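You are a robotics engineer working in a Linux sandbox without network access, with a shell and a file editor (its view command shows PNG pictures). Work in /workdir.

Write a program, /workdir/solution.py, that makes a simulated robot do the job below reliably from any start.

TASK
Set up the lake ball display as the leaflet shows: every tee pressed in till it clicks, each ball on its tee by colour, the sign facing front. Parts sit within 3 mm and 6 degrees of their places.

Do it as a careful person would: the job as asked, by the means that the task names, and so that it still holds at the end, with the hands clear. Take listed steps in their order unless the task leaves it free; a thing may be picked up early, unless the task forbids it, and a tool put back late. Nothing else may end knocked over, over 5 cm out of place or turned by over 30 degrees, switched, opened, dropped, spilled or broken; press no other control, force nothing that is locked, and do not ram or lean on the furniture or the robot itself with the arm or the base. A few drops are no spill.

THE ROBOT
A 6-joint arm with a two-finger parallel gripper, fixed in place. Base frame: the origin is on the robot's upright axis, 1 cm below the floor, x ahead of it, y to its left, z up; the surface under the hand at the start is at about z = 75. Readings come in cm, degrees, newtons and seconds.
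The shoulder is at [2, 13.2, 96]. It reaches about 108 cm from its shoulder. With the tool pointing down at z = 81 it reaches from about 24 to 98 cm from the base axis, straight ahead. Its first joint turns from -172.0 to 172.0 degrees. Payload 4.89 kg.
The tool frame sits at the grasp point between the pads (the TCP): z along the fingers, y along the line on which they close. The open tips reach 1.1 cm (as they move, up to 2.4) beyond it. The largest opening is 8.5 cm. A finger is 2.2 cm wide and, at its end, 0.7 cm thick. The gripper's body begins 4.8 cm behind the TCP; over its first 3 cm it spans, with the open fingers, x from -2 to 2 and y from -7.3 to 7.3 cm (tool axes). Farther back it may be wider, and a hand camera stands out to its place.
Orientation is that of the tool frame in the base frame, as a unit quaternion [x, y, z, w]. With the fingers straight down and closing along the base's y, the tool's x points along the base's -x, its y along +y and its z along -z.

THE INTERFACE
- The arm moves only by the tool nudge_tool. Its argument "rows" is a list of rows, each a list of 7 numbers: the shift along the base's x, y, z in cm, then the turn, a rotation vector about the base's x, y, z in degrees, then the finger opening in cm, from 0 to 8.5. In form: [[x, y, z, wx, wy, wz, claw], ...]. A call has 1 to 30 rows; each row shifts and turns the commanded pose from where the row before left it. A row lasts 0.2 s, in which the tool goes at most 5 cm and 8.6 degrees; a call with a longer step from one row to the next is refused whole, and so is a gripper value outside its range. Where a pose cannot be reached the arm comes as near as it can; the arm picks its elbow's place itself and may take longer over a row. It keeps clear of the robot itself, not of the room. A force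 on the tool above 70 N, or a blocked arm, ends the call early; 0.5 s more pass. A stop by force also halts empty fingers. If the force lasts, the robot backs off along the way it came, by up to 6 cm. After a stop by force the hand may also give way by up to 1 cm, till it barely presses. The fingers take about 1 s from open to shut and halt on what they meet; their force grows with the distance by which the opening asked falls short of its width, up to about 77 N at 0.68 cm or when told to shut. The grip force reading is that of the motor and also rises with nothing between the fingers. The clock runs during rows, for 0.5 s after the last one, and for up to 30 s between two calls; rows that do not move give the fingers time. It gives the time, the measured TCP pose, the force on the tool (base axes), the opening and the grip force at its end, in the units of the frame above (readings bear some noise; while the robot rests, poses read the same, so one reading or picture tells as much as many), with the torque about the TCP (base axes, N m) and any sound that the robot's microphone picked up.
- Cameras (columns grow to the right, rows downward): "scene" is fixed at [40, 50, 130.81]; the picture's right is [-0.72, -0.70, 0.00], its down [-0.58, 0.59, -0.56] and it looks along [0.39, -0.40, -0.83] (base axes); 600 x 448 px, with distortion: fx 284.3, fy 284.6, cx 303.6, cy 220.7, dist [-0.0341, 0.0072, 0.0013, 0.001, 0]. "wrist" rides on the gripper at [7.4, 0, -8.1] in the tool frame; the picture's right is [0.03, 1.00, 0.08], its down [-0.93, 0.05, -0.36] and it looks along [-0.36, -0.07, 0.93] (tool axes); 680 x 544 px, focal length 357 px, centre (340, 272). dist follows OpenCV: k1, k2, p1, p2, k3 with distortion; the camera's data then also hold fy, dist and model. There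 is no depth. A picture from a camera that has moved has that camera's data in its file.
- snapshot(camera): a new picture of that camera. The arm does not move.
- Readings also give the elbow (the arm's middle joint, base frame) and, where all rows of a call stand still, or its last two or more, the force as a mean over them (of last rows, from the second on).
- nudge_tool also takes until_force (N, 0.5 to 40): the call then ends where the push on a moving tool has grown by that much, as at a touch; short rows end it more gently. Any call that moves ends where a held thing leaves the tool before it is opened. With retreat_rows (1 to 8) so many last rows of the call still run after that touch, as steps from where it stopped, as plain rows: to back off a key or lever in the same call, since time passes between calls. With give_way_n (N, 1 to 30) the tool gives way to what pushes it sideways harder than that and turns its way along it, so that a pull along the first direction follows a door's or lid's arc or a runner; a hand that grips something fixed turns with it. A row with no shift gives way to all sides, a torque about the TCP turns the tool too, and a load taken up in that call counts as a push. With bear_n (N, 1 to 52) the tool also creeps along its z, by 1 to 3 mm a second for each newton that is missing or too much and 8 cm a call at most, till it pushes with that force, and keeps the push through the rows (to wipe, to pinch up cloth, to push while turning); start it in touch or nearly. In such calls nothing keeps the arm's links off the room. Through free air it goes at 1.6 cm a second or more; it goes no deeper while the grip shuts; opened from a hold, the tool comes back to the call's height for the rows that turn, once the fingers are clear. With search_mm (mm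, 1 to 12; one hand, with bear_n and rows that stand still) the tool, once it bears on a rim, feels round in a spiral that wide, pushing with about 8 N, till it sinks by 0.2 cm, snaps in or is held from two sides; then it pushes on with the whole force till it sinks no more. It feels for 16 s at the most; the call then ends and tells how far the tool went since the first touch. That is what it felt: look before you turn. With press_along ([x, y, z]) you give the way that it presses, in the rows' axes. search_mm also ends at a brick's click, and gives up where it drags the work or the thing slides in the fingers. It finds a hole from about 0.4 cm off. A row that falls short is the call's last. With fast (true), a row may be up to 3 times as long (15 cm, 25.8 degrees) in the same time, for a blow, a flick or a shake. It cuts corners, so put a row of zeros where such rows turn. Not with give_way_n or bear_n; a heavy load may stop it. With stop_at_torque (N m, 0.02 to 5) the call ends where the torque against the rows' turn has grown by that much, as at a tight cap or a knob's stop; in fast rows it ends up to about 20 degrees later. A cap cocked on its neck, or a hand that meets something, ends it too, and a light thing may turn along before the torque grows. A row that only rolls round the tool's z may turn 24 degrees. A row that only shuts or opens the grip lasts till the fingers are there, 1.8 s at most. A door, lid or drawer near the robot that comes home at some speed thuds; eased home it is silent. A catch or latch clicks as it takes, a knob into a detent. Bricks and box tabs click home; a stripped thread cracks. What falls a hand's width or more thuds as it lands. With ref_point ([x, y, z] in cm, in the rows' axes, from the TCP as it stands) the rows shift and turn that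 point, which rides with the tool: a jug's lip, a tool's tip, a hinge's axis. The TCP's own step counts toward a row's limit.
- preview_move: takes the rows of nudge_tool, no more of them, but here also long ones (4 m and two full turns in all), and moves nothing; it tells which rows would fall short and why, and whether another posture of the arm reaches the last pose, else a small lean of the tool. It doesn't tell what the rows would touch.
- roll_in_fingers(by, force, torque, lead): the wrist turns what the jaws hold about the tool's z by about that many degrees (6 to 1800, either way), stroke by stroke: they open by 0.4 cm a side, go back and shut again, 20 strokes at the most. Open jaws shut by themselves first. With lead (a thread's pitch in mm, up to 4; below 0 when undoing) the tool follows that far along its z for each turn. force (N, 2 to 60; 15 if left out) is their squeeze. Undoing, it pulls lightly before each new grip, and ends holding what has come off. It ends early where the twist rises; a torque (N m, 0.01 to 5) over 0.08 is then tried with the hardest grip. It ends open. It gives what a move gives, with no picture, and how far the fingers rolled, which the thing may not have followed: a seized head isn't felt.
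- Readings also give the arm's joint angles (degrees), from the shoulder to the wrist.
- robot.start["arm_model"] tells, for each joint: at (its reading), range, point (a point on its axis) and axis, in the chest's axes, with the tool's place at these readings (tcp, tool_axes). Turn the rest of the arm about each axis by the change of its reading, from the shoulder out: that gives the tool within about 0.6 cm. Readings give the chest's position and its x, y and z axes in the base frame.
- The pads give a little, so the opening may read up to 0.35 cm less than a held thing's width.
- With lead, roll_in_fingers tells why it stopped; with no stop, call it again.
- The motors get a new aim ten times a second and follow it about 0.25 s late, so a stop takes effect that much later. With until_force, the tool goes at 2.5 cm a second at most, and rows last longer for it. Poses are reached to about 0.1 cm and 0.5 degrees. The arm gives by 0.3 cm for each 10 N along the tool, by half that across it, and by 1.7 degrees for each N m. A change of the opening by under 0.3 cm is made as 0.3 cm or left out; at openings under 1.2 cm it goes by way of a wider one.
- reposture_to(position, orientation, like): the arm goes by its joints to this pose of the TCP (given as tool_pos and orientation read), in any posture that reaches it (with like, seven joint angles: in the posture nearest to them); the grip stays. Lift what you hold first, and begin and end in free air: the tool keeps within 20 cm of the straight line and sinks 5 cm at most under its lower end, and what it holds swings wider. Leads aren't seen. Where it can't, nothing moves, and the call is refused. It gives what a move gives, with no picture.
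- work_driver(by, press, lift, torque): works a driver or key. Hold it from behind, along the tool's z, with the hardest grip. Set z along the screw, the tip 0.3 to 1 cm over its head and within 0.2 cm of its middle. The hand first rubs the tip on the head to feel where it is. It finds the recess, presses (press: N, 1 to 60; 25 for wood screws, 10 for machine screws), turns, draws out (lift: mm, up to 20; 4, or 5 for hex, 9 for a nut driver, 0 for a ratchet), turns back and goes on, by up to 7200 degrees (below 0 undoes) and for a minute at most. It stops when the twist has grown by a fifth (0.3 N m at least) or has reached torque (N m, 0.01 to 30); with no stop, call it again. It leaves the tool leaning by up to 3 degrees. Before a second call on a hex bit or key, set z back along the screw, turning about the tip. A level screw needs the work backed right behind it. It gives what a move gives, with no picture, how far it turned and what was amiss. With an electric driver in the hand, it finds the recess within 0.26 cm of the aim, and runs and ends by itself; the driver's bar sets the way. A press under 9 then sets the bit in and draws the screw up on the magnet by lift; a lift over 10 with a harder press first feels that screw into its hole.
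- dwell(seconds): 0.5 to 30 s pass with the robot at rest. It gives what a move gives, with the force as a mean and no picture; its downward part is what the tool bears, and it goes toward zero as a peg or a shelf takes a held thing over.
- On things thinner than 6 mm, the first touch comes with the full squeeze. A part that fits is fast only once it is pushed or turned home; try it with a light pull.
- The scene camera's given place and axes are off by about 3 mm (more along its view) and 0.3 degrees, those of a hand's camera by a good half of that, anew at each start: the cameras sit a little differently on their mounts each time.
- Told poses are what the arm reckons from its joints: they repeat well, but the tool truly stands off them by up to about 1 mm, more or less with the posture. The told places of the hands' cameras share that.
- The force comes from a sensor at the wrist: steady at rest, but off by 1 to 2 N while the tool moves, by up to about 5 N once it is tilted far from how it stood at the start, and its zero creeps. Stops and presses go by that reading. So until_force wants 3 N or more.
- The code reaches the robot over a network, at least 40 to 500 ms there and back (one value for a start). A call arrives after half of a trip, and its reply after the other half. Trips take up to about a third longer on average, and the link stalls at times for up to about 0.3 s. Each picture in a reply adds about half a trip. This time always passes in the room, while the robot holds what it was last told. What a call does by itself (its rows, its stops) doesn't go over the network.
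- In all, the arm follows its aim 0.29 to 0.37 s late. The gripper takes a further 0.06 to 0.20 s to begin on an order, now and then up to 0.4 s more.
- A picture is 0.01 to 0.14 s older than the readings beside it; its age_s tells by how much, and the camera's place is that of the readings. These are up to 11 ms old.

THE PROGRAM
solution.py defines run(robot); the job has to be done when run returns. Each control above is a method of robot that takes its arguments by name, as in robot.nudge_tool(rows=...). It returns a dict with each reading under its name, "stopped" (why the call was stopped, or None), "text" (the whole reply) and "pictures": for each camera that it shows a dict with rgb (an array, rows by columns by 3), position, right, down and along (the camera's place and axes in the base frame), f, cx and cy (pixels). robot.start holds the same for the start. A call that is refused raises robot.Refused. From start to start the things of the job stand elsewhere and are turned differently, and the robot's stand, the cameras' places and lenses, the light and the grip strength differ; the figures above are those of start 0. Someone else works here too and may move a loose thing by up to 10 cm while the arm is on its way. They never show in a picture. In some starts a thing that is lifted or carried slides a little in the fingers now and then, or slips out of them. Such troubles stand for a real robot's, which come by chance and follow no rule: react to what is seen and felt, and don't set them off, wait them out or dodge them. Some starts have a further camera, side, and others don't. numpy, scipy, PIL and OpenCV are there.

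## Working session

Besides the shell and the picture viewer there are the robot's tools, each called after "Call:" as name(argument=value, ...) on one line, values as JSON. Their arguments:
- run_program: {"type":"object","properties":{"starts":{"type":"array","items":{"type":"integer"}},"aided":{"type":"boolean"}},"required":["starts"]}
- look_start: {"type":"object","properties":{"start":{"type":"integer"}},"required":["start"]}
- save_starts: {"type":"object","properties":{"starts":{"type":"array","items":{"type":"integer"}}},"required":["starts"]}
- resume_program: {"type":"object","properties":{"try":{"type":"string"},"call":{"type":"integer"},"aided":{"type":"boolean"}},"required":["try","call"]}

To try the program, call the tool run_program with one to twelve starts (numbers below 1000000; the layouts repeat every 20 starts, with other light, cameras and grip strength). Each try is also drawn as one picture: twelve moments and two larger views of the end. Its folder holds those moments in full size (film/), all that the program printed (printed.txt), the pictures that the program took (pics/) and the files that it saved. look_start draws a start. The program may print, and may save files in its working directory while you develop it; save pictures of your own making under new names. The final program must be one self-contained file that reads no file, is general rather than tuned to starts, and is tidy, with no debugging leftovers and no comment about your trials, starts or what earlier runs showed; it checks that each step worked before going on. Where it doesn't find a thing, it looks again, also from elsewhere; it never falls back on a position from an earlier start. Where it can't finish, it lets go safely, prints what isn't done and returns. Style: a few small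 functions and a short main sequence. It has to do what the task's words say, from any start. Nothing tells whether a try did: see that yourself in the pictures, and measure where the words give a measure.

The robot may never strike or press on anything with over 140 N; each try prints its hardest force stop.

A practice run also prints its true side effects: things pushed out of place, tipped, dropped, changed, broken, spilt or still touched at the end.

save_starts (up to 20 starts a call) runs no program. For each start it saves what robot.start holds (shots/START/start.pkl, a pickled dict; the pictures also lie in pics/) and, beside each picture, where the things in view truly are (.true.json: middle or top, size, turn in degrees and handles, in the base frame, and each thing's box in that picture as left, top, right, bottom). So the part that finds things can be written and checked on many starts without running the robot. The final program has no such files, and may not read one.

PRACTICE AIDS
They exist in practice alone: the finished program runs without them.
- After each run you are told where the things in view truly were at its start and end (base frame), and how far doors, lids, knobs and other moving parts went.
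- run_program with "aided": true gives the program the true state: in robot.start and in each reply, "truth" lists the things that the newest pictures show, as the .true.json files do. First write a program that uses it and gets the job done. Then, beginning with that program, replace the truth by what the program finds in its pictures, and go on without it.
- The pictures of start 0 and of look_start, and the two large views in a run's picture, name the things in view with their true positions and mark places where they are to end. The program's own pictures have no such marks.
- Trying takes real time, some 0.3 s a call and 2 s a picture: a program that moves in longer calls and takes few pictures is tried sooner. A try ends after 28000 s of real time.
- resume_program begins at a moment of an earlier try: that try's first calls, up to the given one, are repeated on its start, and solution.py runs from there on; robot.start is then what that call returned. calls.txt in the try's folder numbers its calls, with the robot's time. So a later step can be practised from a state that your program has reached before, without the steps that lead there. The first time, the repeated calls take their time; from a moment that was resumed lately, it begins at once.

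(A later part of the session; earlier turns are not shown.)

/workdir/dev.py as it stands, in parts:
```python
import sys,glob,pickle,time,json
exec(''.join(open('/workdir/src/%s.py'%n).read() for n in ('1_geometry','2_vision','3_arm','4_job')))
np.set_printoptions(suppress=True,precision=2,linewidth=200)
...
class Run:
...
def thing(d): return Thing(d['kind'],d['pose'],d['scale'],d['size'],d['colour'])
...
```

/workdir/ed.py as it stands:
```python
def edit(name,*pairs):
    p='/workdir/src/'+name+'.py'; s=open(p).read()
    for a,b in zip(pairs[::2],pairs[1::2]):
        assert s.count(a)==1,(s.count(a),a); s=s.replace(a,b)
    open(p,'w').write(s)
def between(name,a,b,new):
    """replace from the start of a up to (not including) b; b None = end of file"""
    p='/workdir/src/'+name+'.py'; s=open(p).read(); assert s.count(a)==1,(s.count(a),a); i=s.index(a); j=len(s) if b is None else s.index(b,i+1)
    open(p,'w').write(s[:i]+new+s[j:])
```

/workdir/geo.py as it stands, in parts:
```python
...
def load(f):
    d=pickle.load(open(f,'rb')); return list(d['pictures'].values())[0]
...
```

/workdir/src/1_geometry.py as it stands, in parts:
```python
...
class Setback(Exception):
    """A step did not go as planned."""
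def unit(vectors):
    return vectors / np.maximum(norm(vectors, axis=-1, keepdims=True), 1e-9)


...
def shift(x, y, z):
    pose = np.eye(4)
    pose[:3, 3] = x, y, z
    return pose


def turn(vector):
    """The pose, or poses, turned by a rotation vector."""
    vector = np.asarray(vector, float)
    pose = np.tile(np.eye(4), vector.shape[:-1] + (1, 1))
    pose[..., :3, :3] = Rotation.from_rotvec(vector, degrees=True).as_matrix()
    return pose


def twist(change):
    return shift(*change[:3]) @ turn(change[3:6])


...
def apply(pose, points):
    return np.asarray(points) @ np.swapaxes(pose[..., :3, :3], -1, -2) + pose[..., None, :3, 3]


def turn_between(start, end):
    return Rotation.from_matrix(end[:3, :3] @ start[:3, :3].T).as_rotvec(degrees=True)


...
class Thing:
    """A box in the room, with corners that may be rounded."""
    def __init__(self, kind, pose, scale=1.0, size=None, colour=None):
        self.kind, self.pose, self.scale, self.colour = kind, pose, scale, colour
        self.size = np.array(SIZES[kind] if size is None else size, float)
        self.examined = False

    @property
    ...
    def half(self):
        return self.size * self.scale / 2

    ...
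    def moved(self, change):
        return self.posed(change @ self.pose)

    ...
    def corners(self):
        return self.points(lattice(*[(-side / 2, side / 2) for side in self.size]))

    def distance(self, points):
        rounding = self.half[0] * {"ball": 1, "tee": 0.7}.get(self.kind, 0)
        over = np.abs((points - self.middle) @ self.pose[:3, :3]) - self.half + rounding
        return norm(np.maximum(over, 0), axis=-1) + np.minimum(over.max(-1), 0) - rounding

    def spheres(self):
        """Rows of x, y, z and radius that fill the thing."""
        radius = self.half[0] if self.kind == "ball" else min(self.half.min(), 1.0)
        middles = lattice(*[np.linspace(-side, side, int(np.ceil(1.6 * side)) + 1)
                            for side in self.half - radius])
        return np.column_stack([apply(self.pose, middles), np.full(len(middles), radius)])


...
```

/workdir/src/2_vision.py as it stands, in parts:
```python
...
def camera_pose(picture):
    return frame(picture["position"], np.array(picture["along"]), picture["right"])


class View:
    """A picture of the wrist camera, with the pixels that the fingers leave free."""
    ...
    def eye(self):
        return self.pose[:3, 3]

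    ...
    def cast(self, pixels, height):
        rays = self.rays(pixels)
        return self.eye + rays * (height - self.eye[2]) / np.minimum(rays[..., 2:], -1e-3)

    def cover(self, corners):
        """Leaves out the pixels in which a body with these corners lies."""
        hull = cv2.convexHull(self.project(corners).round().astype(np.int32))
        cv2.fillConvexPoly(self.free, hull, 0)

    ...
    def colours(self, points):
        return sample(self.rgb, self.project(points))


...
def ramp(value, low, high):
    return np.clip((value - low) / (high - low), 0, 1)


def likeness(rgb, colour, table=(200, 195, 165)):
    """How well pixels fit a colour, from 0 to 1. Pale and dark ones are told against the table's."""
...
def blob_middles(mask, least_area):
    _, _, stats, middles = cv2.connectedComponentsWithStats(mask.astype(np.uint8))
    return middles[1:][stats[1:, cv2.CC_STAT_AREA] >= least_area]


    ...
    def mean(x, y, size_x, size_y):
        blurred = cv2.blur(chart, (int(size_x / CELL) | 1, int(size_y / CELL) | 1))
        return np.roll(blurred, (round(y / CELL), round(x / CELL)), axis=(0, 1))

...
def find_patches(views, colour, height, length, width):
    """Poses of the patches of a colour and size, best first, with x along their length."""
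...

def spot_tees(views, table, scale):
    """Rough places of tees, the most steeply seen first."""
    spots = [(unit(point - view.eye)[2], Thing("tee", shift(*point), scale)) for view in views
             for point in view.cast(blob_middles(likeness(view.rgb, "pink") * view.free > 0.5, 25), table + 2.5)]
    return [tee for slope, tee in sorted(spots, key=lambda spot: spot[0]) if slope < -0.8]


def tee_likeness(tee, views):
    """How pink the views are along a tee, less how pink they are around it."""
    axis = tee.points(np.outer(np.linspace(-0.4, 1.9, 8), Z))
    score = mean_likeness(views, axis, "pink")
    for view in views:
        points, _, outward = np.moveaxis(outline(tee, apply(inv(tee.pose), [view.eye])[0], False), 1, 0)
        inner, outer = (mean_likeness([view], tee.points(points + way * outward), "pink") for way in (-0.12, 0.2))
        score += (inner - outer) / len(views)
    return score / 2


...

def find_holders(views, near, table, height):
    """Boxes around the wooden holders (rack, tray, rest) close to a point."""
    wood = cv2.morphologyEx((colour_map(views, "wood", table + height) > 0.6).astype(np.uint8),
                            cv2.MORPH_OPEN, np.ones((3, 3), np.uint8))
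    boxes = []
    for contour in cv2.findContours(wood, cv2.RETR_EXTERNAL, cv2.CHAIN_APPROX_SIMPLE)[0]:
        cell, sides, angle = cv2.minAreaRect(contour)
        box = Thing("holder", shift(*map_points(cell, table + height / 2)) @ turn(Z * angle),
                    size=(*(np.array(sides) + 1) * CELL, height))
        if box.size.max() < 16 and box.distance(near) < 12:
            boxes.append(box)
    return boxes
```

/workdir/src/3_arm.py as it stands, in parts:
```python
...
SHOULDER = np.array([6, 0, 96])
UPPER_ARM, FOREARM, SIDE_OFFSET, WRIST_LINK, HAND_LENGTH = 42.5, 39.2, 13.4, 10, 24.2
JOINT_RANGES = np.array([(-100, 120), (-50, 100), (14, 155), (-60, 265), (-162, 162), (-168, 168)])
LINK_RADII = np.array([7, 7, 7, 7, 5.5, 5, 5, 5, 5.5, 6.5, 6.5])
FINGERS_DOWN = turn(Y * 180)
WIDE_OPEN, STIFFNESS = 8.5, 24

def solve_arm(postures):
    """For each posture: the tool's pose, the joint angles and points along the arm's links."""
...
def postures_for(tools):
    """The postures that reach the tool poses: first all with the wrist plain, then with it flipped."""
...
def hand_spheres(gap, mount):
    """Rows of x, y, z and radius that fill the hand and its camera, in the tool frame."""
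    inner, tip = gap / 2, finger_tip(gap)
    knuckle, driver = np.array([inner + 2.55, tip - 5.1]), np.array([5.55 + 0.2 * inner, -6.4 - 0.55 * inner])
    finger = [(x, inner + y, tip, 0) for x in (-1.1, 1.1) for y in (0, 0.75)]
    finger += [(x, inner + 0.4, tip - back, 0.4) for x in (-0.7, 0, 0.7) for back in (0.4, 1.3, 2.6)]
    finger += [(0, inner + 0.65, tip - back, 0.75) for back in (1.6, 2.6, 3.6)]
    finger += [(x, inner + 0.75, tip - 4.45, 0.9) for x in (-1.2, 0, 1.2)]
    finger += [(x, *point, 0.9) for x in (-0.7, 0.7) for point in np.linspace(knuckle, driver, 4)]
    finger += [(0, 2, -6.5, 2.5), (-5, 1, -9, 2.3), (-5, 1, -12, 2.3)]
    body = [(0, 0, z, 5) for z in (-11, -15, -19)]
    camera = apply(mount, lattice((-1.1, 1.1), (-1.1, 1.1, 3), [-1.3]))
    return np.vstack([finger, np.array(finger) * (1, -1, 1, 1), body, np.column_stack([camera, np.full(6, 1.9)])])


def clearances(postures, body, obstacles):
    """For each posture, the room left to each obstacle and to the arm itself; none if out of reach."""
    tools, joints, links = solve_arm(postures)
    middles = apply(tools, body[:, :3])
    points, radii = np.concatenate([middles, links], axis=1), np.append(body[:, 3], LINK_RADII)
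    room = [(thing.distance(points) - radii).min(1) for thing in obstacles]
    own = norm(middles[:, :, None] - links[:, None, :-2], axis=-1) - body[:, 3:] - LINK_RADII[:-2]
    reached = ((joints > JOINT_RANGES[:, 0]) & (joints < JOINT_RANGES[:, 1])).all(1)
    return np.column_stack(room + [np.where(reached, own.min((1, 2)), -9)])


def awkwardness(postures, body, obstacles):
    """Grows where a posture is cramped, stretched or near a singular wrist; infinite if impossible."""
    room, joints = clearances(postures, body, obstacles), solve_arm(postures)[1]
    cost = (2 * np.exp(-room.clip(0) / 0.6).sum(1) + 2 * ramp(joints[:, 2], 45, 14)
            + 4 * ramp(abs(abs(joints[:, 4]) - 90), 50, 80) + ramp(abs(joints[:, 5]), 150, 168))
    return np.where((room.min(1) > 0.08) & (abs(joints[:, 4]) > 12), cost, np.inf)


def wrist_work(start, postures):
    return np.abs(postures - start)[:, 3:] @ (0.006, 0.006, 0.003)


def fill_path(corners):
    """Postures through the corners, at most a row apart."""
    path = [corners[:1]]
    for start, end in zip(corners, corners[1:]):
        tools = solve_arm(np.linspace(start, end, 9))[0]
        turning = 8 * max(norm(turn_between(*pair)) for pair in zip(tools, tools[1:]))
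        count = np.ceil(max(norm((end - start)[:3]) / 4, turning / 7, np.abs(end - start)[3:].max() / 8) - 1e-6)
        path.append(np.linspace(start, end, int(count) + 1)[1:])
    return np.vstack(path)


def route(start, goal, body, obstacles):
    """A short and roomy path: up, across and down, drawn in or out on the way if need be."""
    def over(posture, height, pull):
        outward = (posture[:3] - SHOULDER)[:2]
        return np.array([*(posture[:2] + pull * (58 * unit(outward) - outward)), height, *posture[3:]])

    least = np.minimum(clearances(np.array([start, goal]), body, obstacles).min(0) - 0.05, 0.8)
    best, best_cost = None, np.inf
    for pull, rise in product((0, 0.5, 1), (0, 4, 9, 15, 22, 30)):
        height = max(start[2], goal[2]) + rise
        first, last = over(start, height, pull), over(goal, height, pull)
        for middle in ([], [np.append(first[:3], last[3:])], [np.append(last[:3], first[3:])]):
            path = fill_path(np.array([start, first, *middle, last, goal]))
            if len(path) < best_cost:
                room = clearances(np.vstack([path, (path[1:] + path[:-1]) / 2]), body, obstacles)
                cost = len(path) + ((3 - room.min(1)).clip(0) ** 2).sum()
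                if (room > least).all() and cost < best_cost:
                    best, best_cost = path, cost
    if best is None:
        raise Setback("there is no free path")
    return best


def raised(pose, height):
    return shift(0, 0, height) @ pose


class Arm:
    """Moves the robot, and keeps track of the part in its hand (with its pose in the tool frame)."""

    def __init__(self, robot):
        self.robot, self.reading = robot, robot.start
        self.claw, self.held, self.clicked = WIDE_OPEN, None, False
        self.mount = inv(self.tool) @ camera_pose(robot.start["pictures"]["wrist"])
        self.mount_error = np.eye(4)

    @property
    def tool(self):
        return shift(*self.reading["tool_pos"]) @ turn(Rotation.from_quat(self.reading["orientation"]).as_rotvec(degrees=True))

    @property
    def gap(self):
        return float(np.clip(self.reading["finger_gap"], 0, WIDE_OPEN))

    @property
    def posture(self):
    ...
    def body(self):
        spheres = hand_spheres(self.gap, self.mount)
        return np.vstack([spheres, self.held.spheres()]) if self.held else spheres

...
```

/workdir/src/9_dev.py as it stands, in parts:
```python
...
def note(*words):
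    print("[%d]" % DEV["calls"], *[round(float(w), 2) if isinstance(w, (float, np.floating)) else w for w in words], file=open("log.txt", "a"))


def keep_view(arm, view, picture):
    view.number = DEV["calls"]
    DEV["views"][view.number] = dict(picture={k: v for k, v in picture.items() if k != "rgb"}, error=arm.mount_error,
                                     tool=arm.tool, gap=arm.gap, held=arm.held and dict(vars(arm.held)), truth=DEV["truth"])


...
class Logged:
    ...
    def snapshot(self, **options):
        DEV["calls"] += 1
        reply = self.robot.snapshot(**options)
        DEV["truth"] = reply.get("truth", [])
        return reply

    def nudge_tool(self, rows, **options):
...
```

View /workdir/v/a.png

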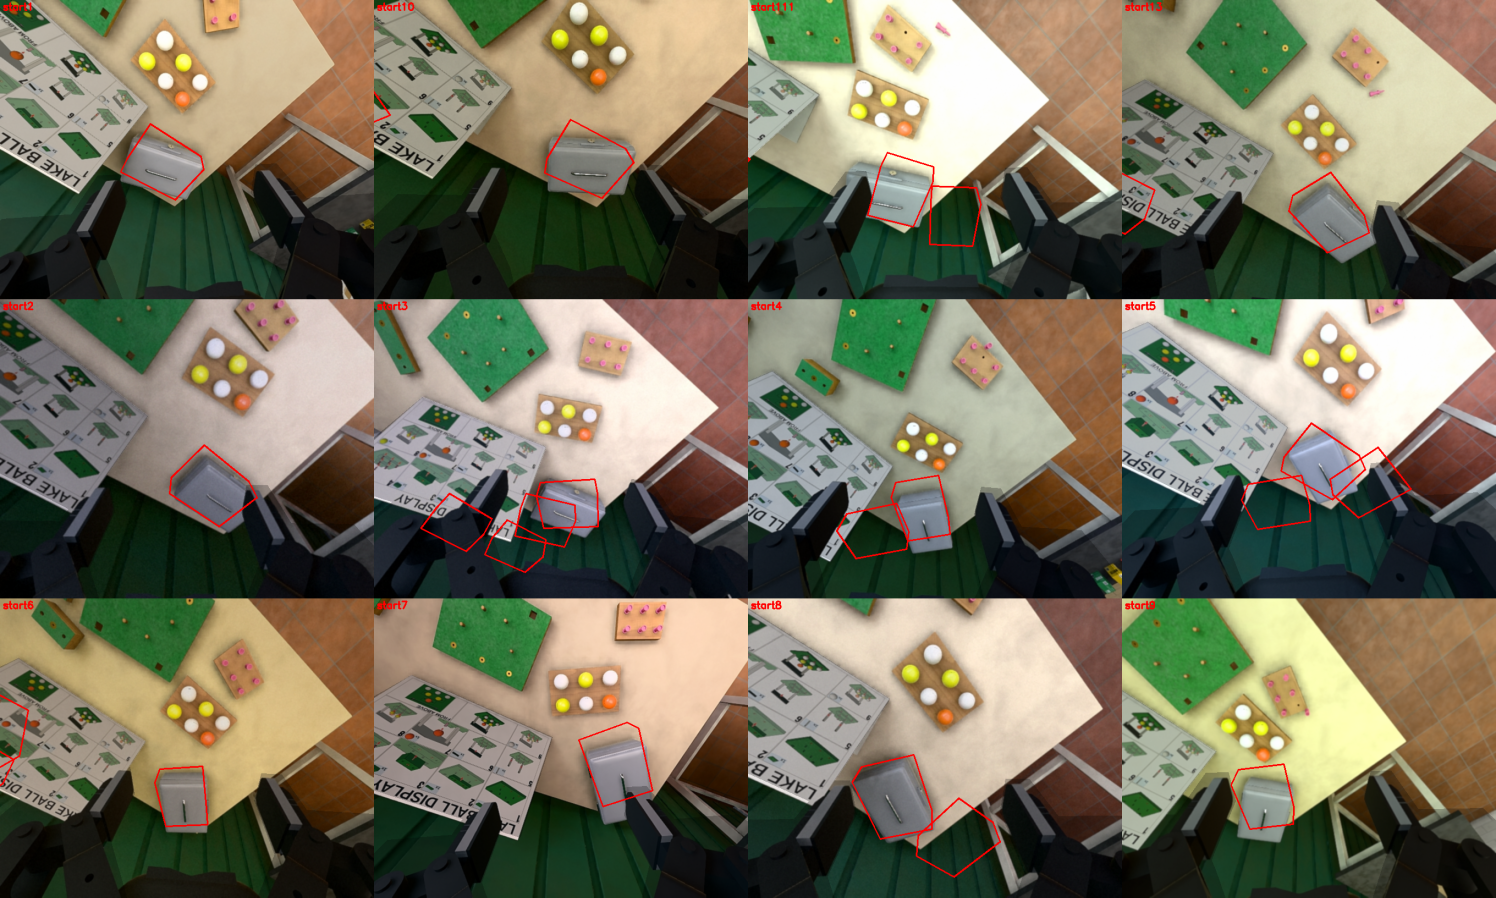

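```bash
cd /workdir && cp -r src src_old && cat > e.py <<'E'
from ed import *
edit('1_geometry',"""        self.examined = False
""","""        self.close_views = []
""")
between('2_vision','def spot_tees','def tee_likeness','''def spot_tees(views, table, scale):
    """Rough places of tees, the clearly pink and steeply seen ones first."""
    spots = []
    for view in views:
        for point in view.cast(blob_middles(likeness(view.rgb, "pink") * view.free > 0.5, 25), table + 2.5):
            pinkness, slope = np.log(view.colours(point) + 8) @ (1, -2, 1), unit(point - view.eye)[2]
            if pinkness > 0.45 and slope < -0.8:
                spots.append((slope + (pinkness < 0.65), Thing("tee", shift(*point), scale)))
    return [tee for _, tee in sorted(spots, key=lambda spot: spot[0])]


''')
between('2_vision','def find_holders',None,'''def find_cash_box(views, table, leaflet):
    """Boxes around whatever is big and grey to the left of the leaflet."""
    return [Thing("cash box", pose @ shift(0, 0, -3), size=(21, 16, 10))
            for pose in find_patches(views, "slate", table + 8, 21, 16)
            if (inv(leaflet.pose) @ pose)[0, 3] < -leaflet.half[0] and norm(pose[:3, 3] - SHOULDER) > 70]
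''')
edit('3_arm',
"[(-100, 120), (-50, 100), (14, 155), (-60, 265), (-162, 162), (-168, 168)]","[(-100, 120), (-15, 100), (19, 155), (-60, 262), (-144, 144), (-168, 168)]",
"body = [(0, 0, z, 5) for z in (-11, -15, -19)]","body = [(0, 0, z, 5) for z in (-11, -15, -19)]",
"WIDE_OPEN, STIFFNESS = 8.5, 24","WIDE_OPEN = 8.5")
between('3_arm','def clearances','def wrist_work','''def clearances(postures, body, obstacles):
    """For each posture, the room left to each obstacle, to the arm itself and to the joints' ends."""
    tools, joints, links = solve_arm(postures)
    points = np.concatenate([links, apply(tools, body[:, :3])], axis=1)
    radii = np.append(LINK_RADII, body[:, 3])
    room = [(thing.distance(points) - radii).min(1) for thing in obstacles]
    for inner, outer in ((slice(9), slice(11, None)), (slice(3), slice(9, 11))):
        apart = norm(points[:, inner, None] - points[:, None, outer], axis=-1)
        room.append((apart - radii[inner, None] - radii[outer]).min((1, 2)))
    slack = np.minimum(joints - JOINT_RANGES[:, 0], JOINT_RANGES[:, 1] - joints)
    return np.column_stack([*room, slack / 2])


def awkwardness(postures, body, obstacles):
    """Grows where a posture is cramped or stretched, or its wrist flipped or singular; infinite if impossible."""
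    room, joints = clearances(postures, body, obstacles), solve_arm(postures)[1]
    fold, bend, roll = joints[:, [2, 4, 5]].T
    cost = (2 * np.exp(-room.clip(0) / 0.6).sum(1) + 2 * ramp(fold, 45, 19) + 4 * (bend < 0)
            + 4 * ramp(abs(abs(bend) - 90), 45, 80) + ramp(abs(roll), 150, 168))
    return np.where((room.min(1) > 0.08) & (abs(bend) > 12), cost, np.inf)


''')
E
python e.py; cat > t.py <<'E'
from dev import *
G,B=pickle.load(open('gb.pkl','rb')); body=hand_spheres(8.5,Run('011_start2').mount)
c=clearances(B,body,[]); print(np.column_stack([B,c])[c.min(1)>-.3]); print(np.column_stack([B,c])[(B[:,4]<50)])
g=clearances(G[::5],body,[]); print(g.min(0), (g<0).mean(0))
E
python t.py
```

```text
[[ 46.31 -33.04  82.88 -31.71  24.4  -48.26  10.32  10.97   8.91  26.26   6.2   20.1   59.8   59.87]
 [ 52.69 -28.42  86.69 -61.08  33.84  70.41   8.76   9.35  15.43  24.87   8.13   5.97  55.08  48.79]
 [ 53.79 -29.88  85.88 -66.42  45.24 139.53   8.17   9.47  17.65  24.19   9.18   3.66  49.38  14.23]]
[[ 46.31 -33.04  82.88 -31.71  24.4  -48.26  10.32  10.97   8.91  26.26   6.2   20.1   59.8   59.87]
 [ 52.69 -28.42  86.69 -61.08  33.84  70.41   8.76   9.35  15.43  24.87   8.13   5.97  55.08  48.79]
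 [ 53.79 -29.88  85.88 -66.42  45.24 139.53   8.17   9.47  17.65  24.19   9.18   3.66  49.38  14.23]]
[ -0.44   1.69   3.69 -13.06   0.05  -0.4   -7.06   1.55] [0.   0.   0.   0.04 0.   0.   0.03 0.  ]
```

```bash
cd /workdir && cat > e.py <<'E'
from ed import *
between('3_arm','def clearances','def awkwardness','''def clearances(postures, body, obstacles):
    """For each posture, the room left to each obstacle, to the arm itself and to the joints' ends."""
    tools, joints, links = solve_arm(postures)
    middles = apply(tools, body[:, :3])
    points, radii = np.concatenate([middles, links], axis=1), np.append(body[:, 3], LINK_RADII)
    room = [(thing.distance(points) - radii).min(1) for thing in obstacles]
    own = norm(middles[:, :, None] - links[:, None, :-2], axis=-1) - body[:, 3:] - LINK_RADII[:-2]
    slack = np.minimum(joints - JOINT_RANGES[:, 0], JOINT_RANGES[:, 1] - joints)
    return np.column_stack([*room, own.min((1, 2)), slack / 2])


''')
between('3_arm','def wrist_work','def fill_path','''def raised(pose, height):
    return shift(0, 0, height) @ pose


def backed_off(tool):
    return tool @ shift(0, 0, -5)


def working_costs(tools, body, obstacles):
    """The awkwardness of coming down to tool poses and of backing off from them, by posture."""
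    costs = np.zeros(2 * len(tools))
    for poses in (tools, raised(tools, HOVER), backed_off(tools)):
        if (possible := costs < np.inf).any():
            costs[possible] = np.maximum(costs[possible], awkwardness(postures_for(poses)[possible], body, obstacles))
    return costs


def wrist_work(start, postures):
    return np.abs(postures - start)[:, 3:] @ (0.006, 0.006, 0.003)


''')
edit('3_arm',"WIDE_OPEN = 8.5","WIDE_OPEN, HOVER = 8.5, 5")
between('3_arm','def route',None,'''def detours(start, goal):
    """Corners of paths up, across and down: plain ones first, then ones that turn the wrist in stages."""
    def over(posture, height, pull):
        outward = (posture[:3] - SHOULDER)[:2]
        return np.array([*(posture[:2] + pull * (58 * unit(outward) - outward)), height, *posture[3:]])

    plain, staged = [], []
    for pull, rise in product((0, 0.5, 1), (0, 2, 5, 9, 15, 22, 30)):
        height = max(start[2], goal[2]) + rise
        first, last = over(start, height, pull), over(goal, height, pull)
        for middle in ([], [np.append(first[:3], last[3:])], [np.append(last[:3], first[3:])]):
            plain.append([start, first, *middle, last, goal])
        for early in product((False, True), repeat=3):
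            middle = np.append(over((first + last) / 2, height, 1)[:3], np.where(early, goal[3:], start[3:]))
            staged.append([start, first, middle, last, goal])
    return plain, staged


def route(start, goal, body, obstacles):
    """A short and roomy path between two postures."""
    least = np.minimum(clearances(np.array([start, goal]), body, obstacles).min(0) - 0.1, 0.8)
    best, best_cost = None, np.inf
    for group in detours(start, goal):
        for path in sorted((fill_path(np.array(corners)) for corners in group), key=len):
            if len(path) < best_cost:
                room = clearances(np.vstack([path, (path[1:] + path[:-1]) / 2]), body, obstacles)
                cost = len(path) + ((3 - room.min(1)).clip(0) ** 2).sum()
                if (room > least).all() and cost < best_cost:
                    best, best_cost = path, cost
        if best is not None:
            return best
    keep_route(start, goal, body, obstacles)  #dev
    raise Setback("there is no free path")


class Arm:
    """Moves the robot, and keeps track of the part in its hand (with its pose in the tool frame)."""

    def __init__(self, robot):
        self.robot, self.reading = robot, robot.start
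        self.claw, self.held, self.taken_at, self.clicked = WIDE_OPEN, None, None, False
        self.mount = inv(self.tool) @ camera_pose(robot.start["pictures"]["wrist"])
        self.mount_error = np.eye(4)

    @property
    def tool(self):
        attitude = Rotation.from_quat(self.reading["orientation"]).as_rotvec(degrees=True)
        return shift(*self.reading["tool_pos"]) @ turn(attitude)

    @property
    def gap(self):
        return float(np.clip(self.reading["finger_gap"], 0, WIDE_OPEN))

    @property
    def posture(self):
        _, lift, _, fold, wrist, bend, roll = self.reading["joint angles"]
        return np.array([*self.reading["tool_pos"], lift + fold - wrist, bend, roll])

    def body(self):
        if self.held:
            return np.vstack([hand_spheres(self.gap, self.mount), self.held.spheres()])
        return hand_spheres(self.gap, self.mount)

    def view(self):
        picture = self.robot.snapshot(camera="wrist")["pictures"]["wrist"]
        view = View(picture, self.mount_error, self.tool, self.gap)
        if self.held:
            view.cover(self.held.moved(self.tool).corners())
        keep_view(self, view, picture)  #dev
        return view

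    def follow(self, tools, **options):
        """Passes through the tool poses, a row for each. Tells whether nothing stopped it."""
        aim, rows = self.tool, []
        for tool in tools:
            step = np.append((tool - aim)[:3, 3], turn_between(aim, tool)).round(2)
            aim = shift(*aim[:3, 3]) @ twist(step) @ shift(*-aim[:3, 3]) @ aim
            rows.append([*step.tolist(), round(float(self.claw), 2)])
        for first in range(0, len(rows), 30):
            try:
                self.reading = self.robot.nudge_tool(rows=rows[first:first + 30], **options)
            except self.robot.Refused as refusal:
                raise Setback(f"a move was refused: {refusal}") from refusal
            self.clicked |= any(sound in self.reading["text"].partition("heard:")[2] for sound in ("snap", "click"))
            if self.held and self.gap < self.held.grip_width - 0.45:
                self.held = None
                raise Setback("it slipped out of the fingers")
            if "out of reach" in self.reading["text"]:
                raise Setback("the arm fell short")
            if self.reading["stopped"]:
                return False
        return True

    def move(self, goal, step=3.0, **options):
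        """Goes straight to a tool pose. Tells whether nothing stopped it."""
        start = self.tool
        way, turning = (goal - start)[:3, 3], turn_between(start, goal)
        shares = np.linspace(0, 1, int(max(norm(way) / step, norm(turning) / 5)) + 2)[1:]
        tools = turn(np.outer(shares, turning)) @ start
        tools[:, :3, 3] = start[:3, 3] + np.outer(shares, way)
        return self.follow(tools, **options)

    def travel(self, goal, obstacles):
        """Goes to a posture by a free path."""
        for _ in range(3):
            path = route(self.posture, goal, self.body(), obstacles)
            if not self.follow(solve_arm(path)[0][1:]):
                raise Setback("the arm was stopped on its way")
            if (np.abs(self.posture - goal) < (0.5, 0.5, 0.5, 4, 4, 4)).all():
                return
            note("travel missed", self.posture - goal)  #dev
        raise Setback("the arm did not get there")

    def reach_any(self, tools, obstacles, penalties, margin=1.0):
        """Travels to the handiest of some tool poses and gives its index."""
        postures = postures_for(tools)
        costs = (awkwardness(postures, self.body() + (0, 0, 0, margin), obstacles)
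                 + wrist_work(self.posture, postures) + np.tile(penalties, 2))
        if costs.min() == np.inf:
            raise Setback("the place is out of reach")
        self.travel(postures[costs.argmin()], obstacles)
        return costs.argmin() % len(tools)

    def set_claw(self, opening):
        self.claw = np.clip(opening, 0, WIDE_OPEN)
        self.follow([self.tool] * 2)
''')
E
python e.py; grep -h "heard" runs/011_start2/moves.txt | head -2 | cut -c1-300; grep -h -c "thud" runs/011_start*/moves.txt | tr '\n' ' '; grep -B3 -A1 SETBACK runs/011_start{1,10,13,9}/printed.txt | cut -c10-170 | head -90
```

```text
65 t 146.2 n 8 [0. 0. 0.] claw 0.5 {'bear_n': 52, 'press_along': [0, 0, -1]} -> [55.91, 20.51, 84.56] F [-13.0, -2.4, 51.7] M [0.06, 0.07, 0.02] gap 1.27 32.3 heard: snap
80 t 177.1 n 8 [0. 0. 0.] claw 0.5 {'bear_n': 52, 'press_along': [0, 0, -1]} -> [50.16, 24.45, 82.34] F [-13.3, -3.7, 51.2] M [0.04, 0.11, 0.03] gap 1.27 33.1 heard: snap
0 0 0 0 0 0 0 0 0 0 1 0 start1/printed.txt-[32] pressed False [ 0.03 -0.03 -0.47] [2.4, 1.6, -1.5]
start1/printed.txt-[35] check ('long step', 0) 0.91 [-0.03 -0.03 -0.09]
start1/printed.txt-[35] grip tall step 4.94 [0.26 0.   2.62] [-0.26  0.   -0.97] [  28.9   -11.42   78.56  178.44 -104.92   83.96]
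start1/printed.txt:[35] SETBACK tall step 0 there is no free path
start1/printed.txt-[48] stock si ta po po po po WYYWOWte te te te te te 
start1/printed.txt-[48] grip tall step 4.98 [0.26 0.   2.62] [-0.26  0.   -0.97] [  28.92  -11.43   78.59  178.41 -104.92   83.85]
start1/printed.txt:[48] SETBACK tall step 0 there is no free path
start1/printed.txt-[61] stock si ta po po po po WYYWWOte te te te te te 
start1/printed.txt-[61] grip tall step 4.98 [0.26 0.   2.62] [-0.26  0.   -0.97] [  28.91  -11.42   78.59  178.42 -104.92   83.89]
start1/printed.txt:[61] SETBACK tall step 0 there is no free path
start1/printed.txt-[74] stock si ta po po po po WYYWOWte te te te te te 

start1/printed.txt-[184] pressed False [-0.03 -0.03 -0.71] [-1.1, -2.6, 0.7]
start1/printed.txt-[187] check ('post', 0) 0.88 [ 0.05 -0.07 -0.04]
start1/printed.txt-[191] examined post 0  []
start1/printed.txt:[191] SETBACK post 1 the place is out of reach
start1/printed.txt-[205] stock si ta po po po WYYWOW

start10/printed.txt-[111] touch [0.01 0.01 0.08] [-0.1, 0.3, 1.0]
start10/printed.txt-[113] pressed True [ 0.07 -0.03 -0.36] [-0.3, -0.1, -3.2]
start10/printed.txt-[116] check ('tee', 3) 0.98 [0.   0.01 0.02]
start10/printed.txt:[116] SETBACK tee 4 there is no room to grip it
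start10/printed.txt-[129] stock si po po po WYYWWOte te 

start10/printed.txt-[179] touch [-0.03 -0.02 -0.04] [-1.5, -0.4, 0.5]
start10/printed.txt-[181] pressed False [-0.   -0.02 -0.06] [-1.2, -1.0, 3.1]
start10/printed.txt-[184] check ('post', 0) 0.85 [-0.08  0.04 -0.  ]
start10/printed.txt:[184] SETBACK post 1 the place is out of reach
start10/printed.txt-[197] stock si po po WYYWWO
start10/printed.txt-[201] examined post 1 [ 62.52 -28.1   75.77] [0.0]
start10/printed.txt-[201] grip post 3.59 [0.   1.95 0.95] [-0.   -0.71 -0.71] [ 61.58 -28.21  77.72 -26.48  52.18 129.09]
start10/printed.txt-[205] relook 0.22 [ 0.52 -0.6  -0.  ] -0.43
start10/printed.txt:[205] SETBACK post 1 it is no longer where it was
start10/printed.txt-[219] stock si po po WYYWWO

start10/printed.txt-[276] grip ball 2.69 [-0.15 -0.26  1.12] [ 0.13  0.22 -0.97] [ 51.83  49.43  78.9  166.54 -83.31 -25.97]
start10/printed.txt-[279] relook 1.0 [ 0.01  0.1  -0.  ] 0.0
start10/printed.txt-[281] gap 4.05 4.05 [-0.4, 0.4, 0.5]
start10/printed.txt:[282] SETBACK ball 0 there is no free path
start10/printed.txt-[283] cpu 45.68

start13/printed.txt-[24] relook 0.72 [-0.01  0.02  0.02] 0.03
start13/printed.txt-[26] gap 4.95 4.94 [0.2, -0.2, 0.1]
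start13/printed.txt-[27] !! stopped in row 6: the held thing left the tool; the commanded pose is now the measured one
start13/printed.txt:[27] SETBACK long step 0 it slipped out of the fingers
start13/printed.txt-[41] stock si lo ta po po WYWYWOte te te te te te te 

start13/printed.txt-[57] check ('long step', 0) 0.9 [ 0.05 -0.03 -0.06]
start13/printed.txt-[57] grip tall step 1.23 [-0.    0.    2.62] [ 0.  0. -1.] [67.02 -3.96 77.76 -0.   90.   54.67]
start13/printed.txt-[60] relook 0.01 [ 0.2  -0.57  0.  ] -0.0
start13/printed.txt:[60] SETBACK tall step 0 it is no longer where it was
start13/printed.txt-[74] stock si ta po po WYWYWOte te te te te te 

start13/printed.txt-[180] searched [-0.29 -0.1   0.07] [-2.3, 3.3, 0.3]
start13/printed.txt-[183] check ('tee', 5) 0.96 [-0.3  -0.35  0.03]
start13/printed.txt-[187] examined post 1 [ 66.81 -11.23  73.78] [0.0]
start13/printed.txt:[187] SETBACK post 0 there is no room to grip it
start13/printed.txt-[200] stock si po po WYWYWO

start13/printed.txt-[242] grip sign 4.8 [-1.25 -1.27  0.  ] [ 0.26  0.97 -0.  ] [ 53.14  -8.44  75.83  -9.92 101.31  48.27]
start13/printed.txt-[245] relook 1.0 [ 0.02 -0.03 -0.02] -0.01
start13/printed.txt-[247] gap 5.33 5.32 [0.1, -0.8, 0.1]
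start13/printed.txt:[248] SETBACK sign 0 there is no free path
start13/printed.txt-[249] cpu 41.31

start9/printed.txt-[141] pressed True [ 0.02 -0.04 -0.09] [0.1, -0.7, 8.2]
start9/printed.txt-[144] check ('tee', 5) 1.0 [ 0.03 -0.06  0.  ]
start9/printed.txt-[148] examined post 1 [ 58.22 -26.03  74.36] [0.0]
start9/printed.txt:[148] SETBACK post 0 there is no room to grip it
start9/printed.txt-[161] stock si po po WYYWWO
```

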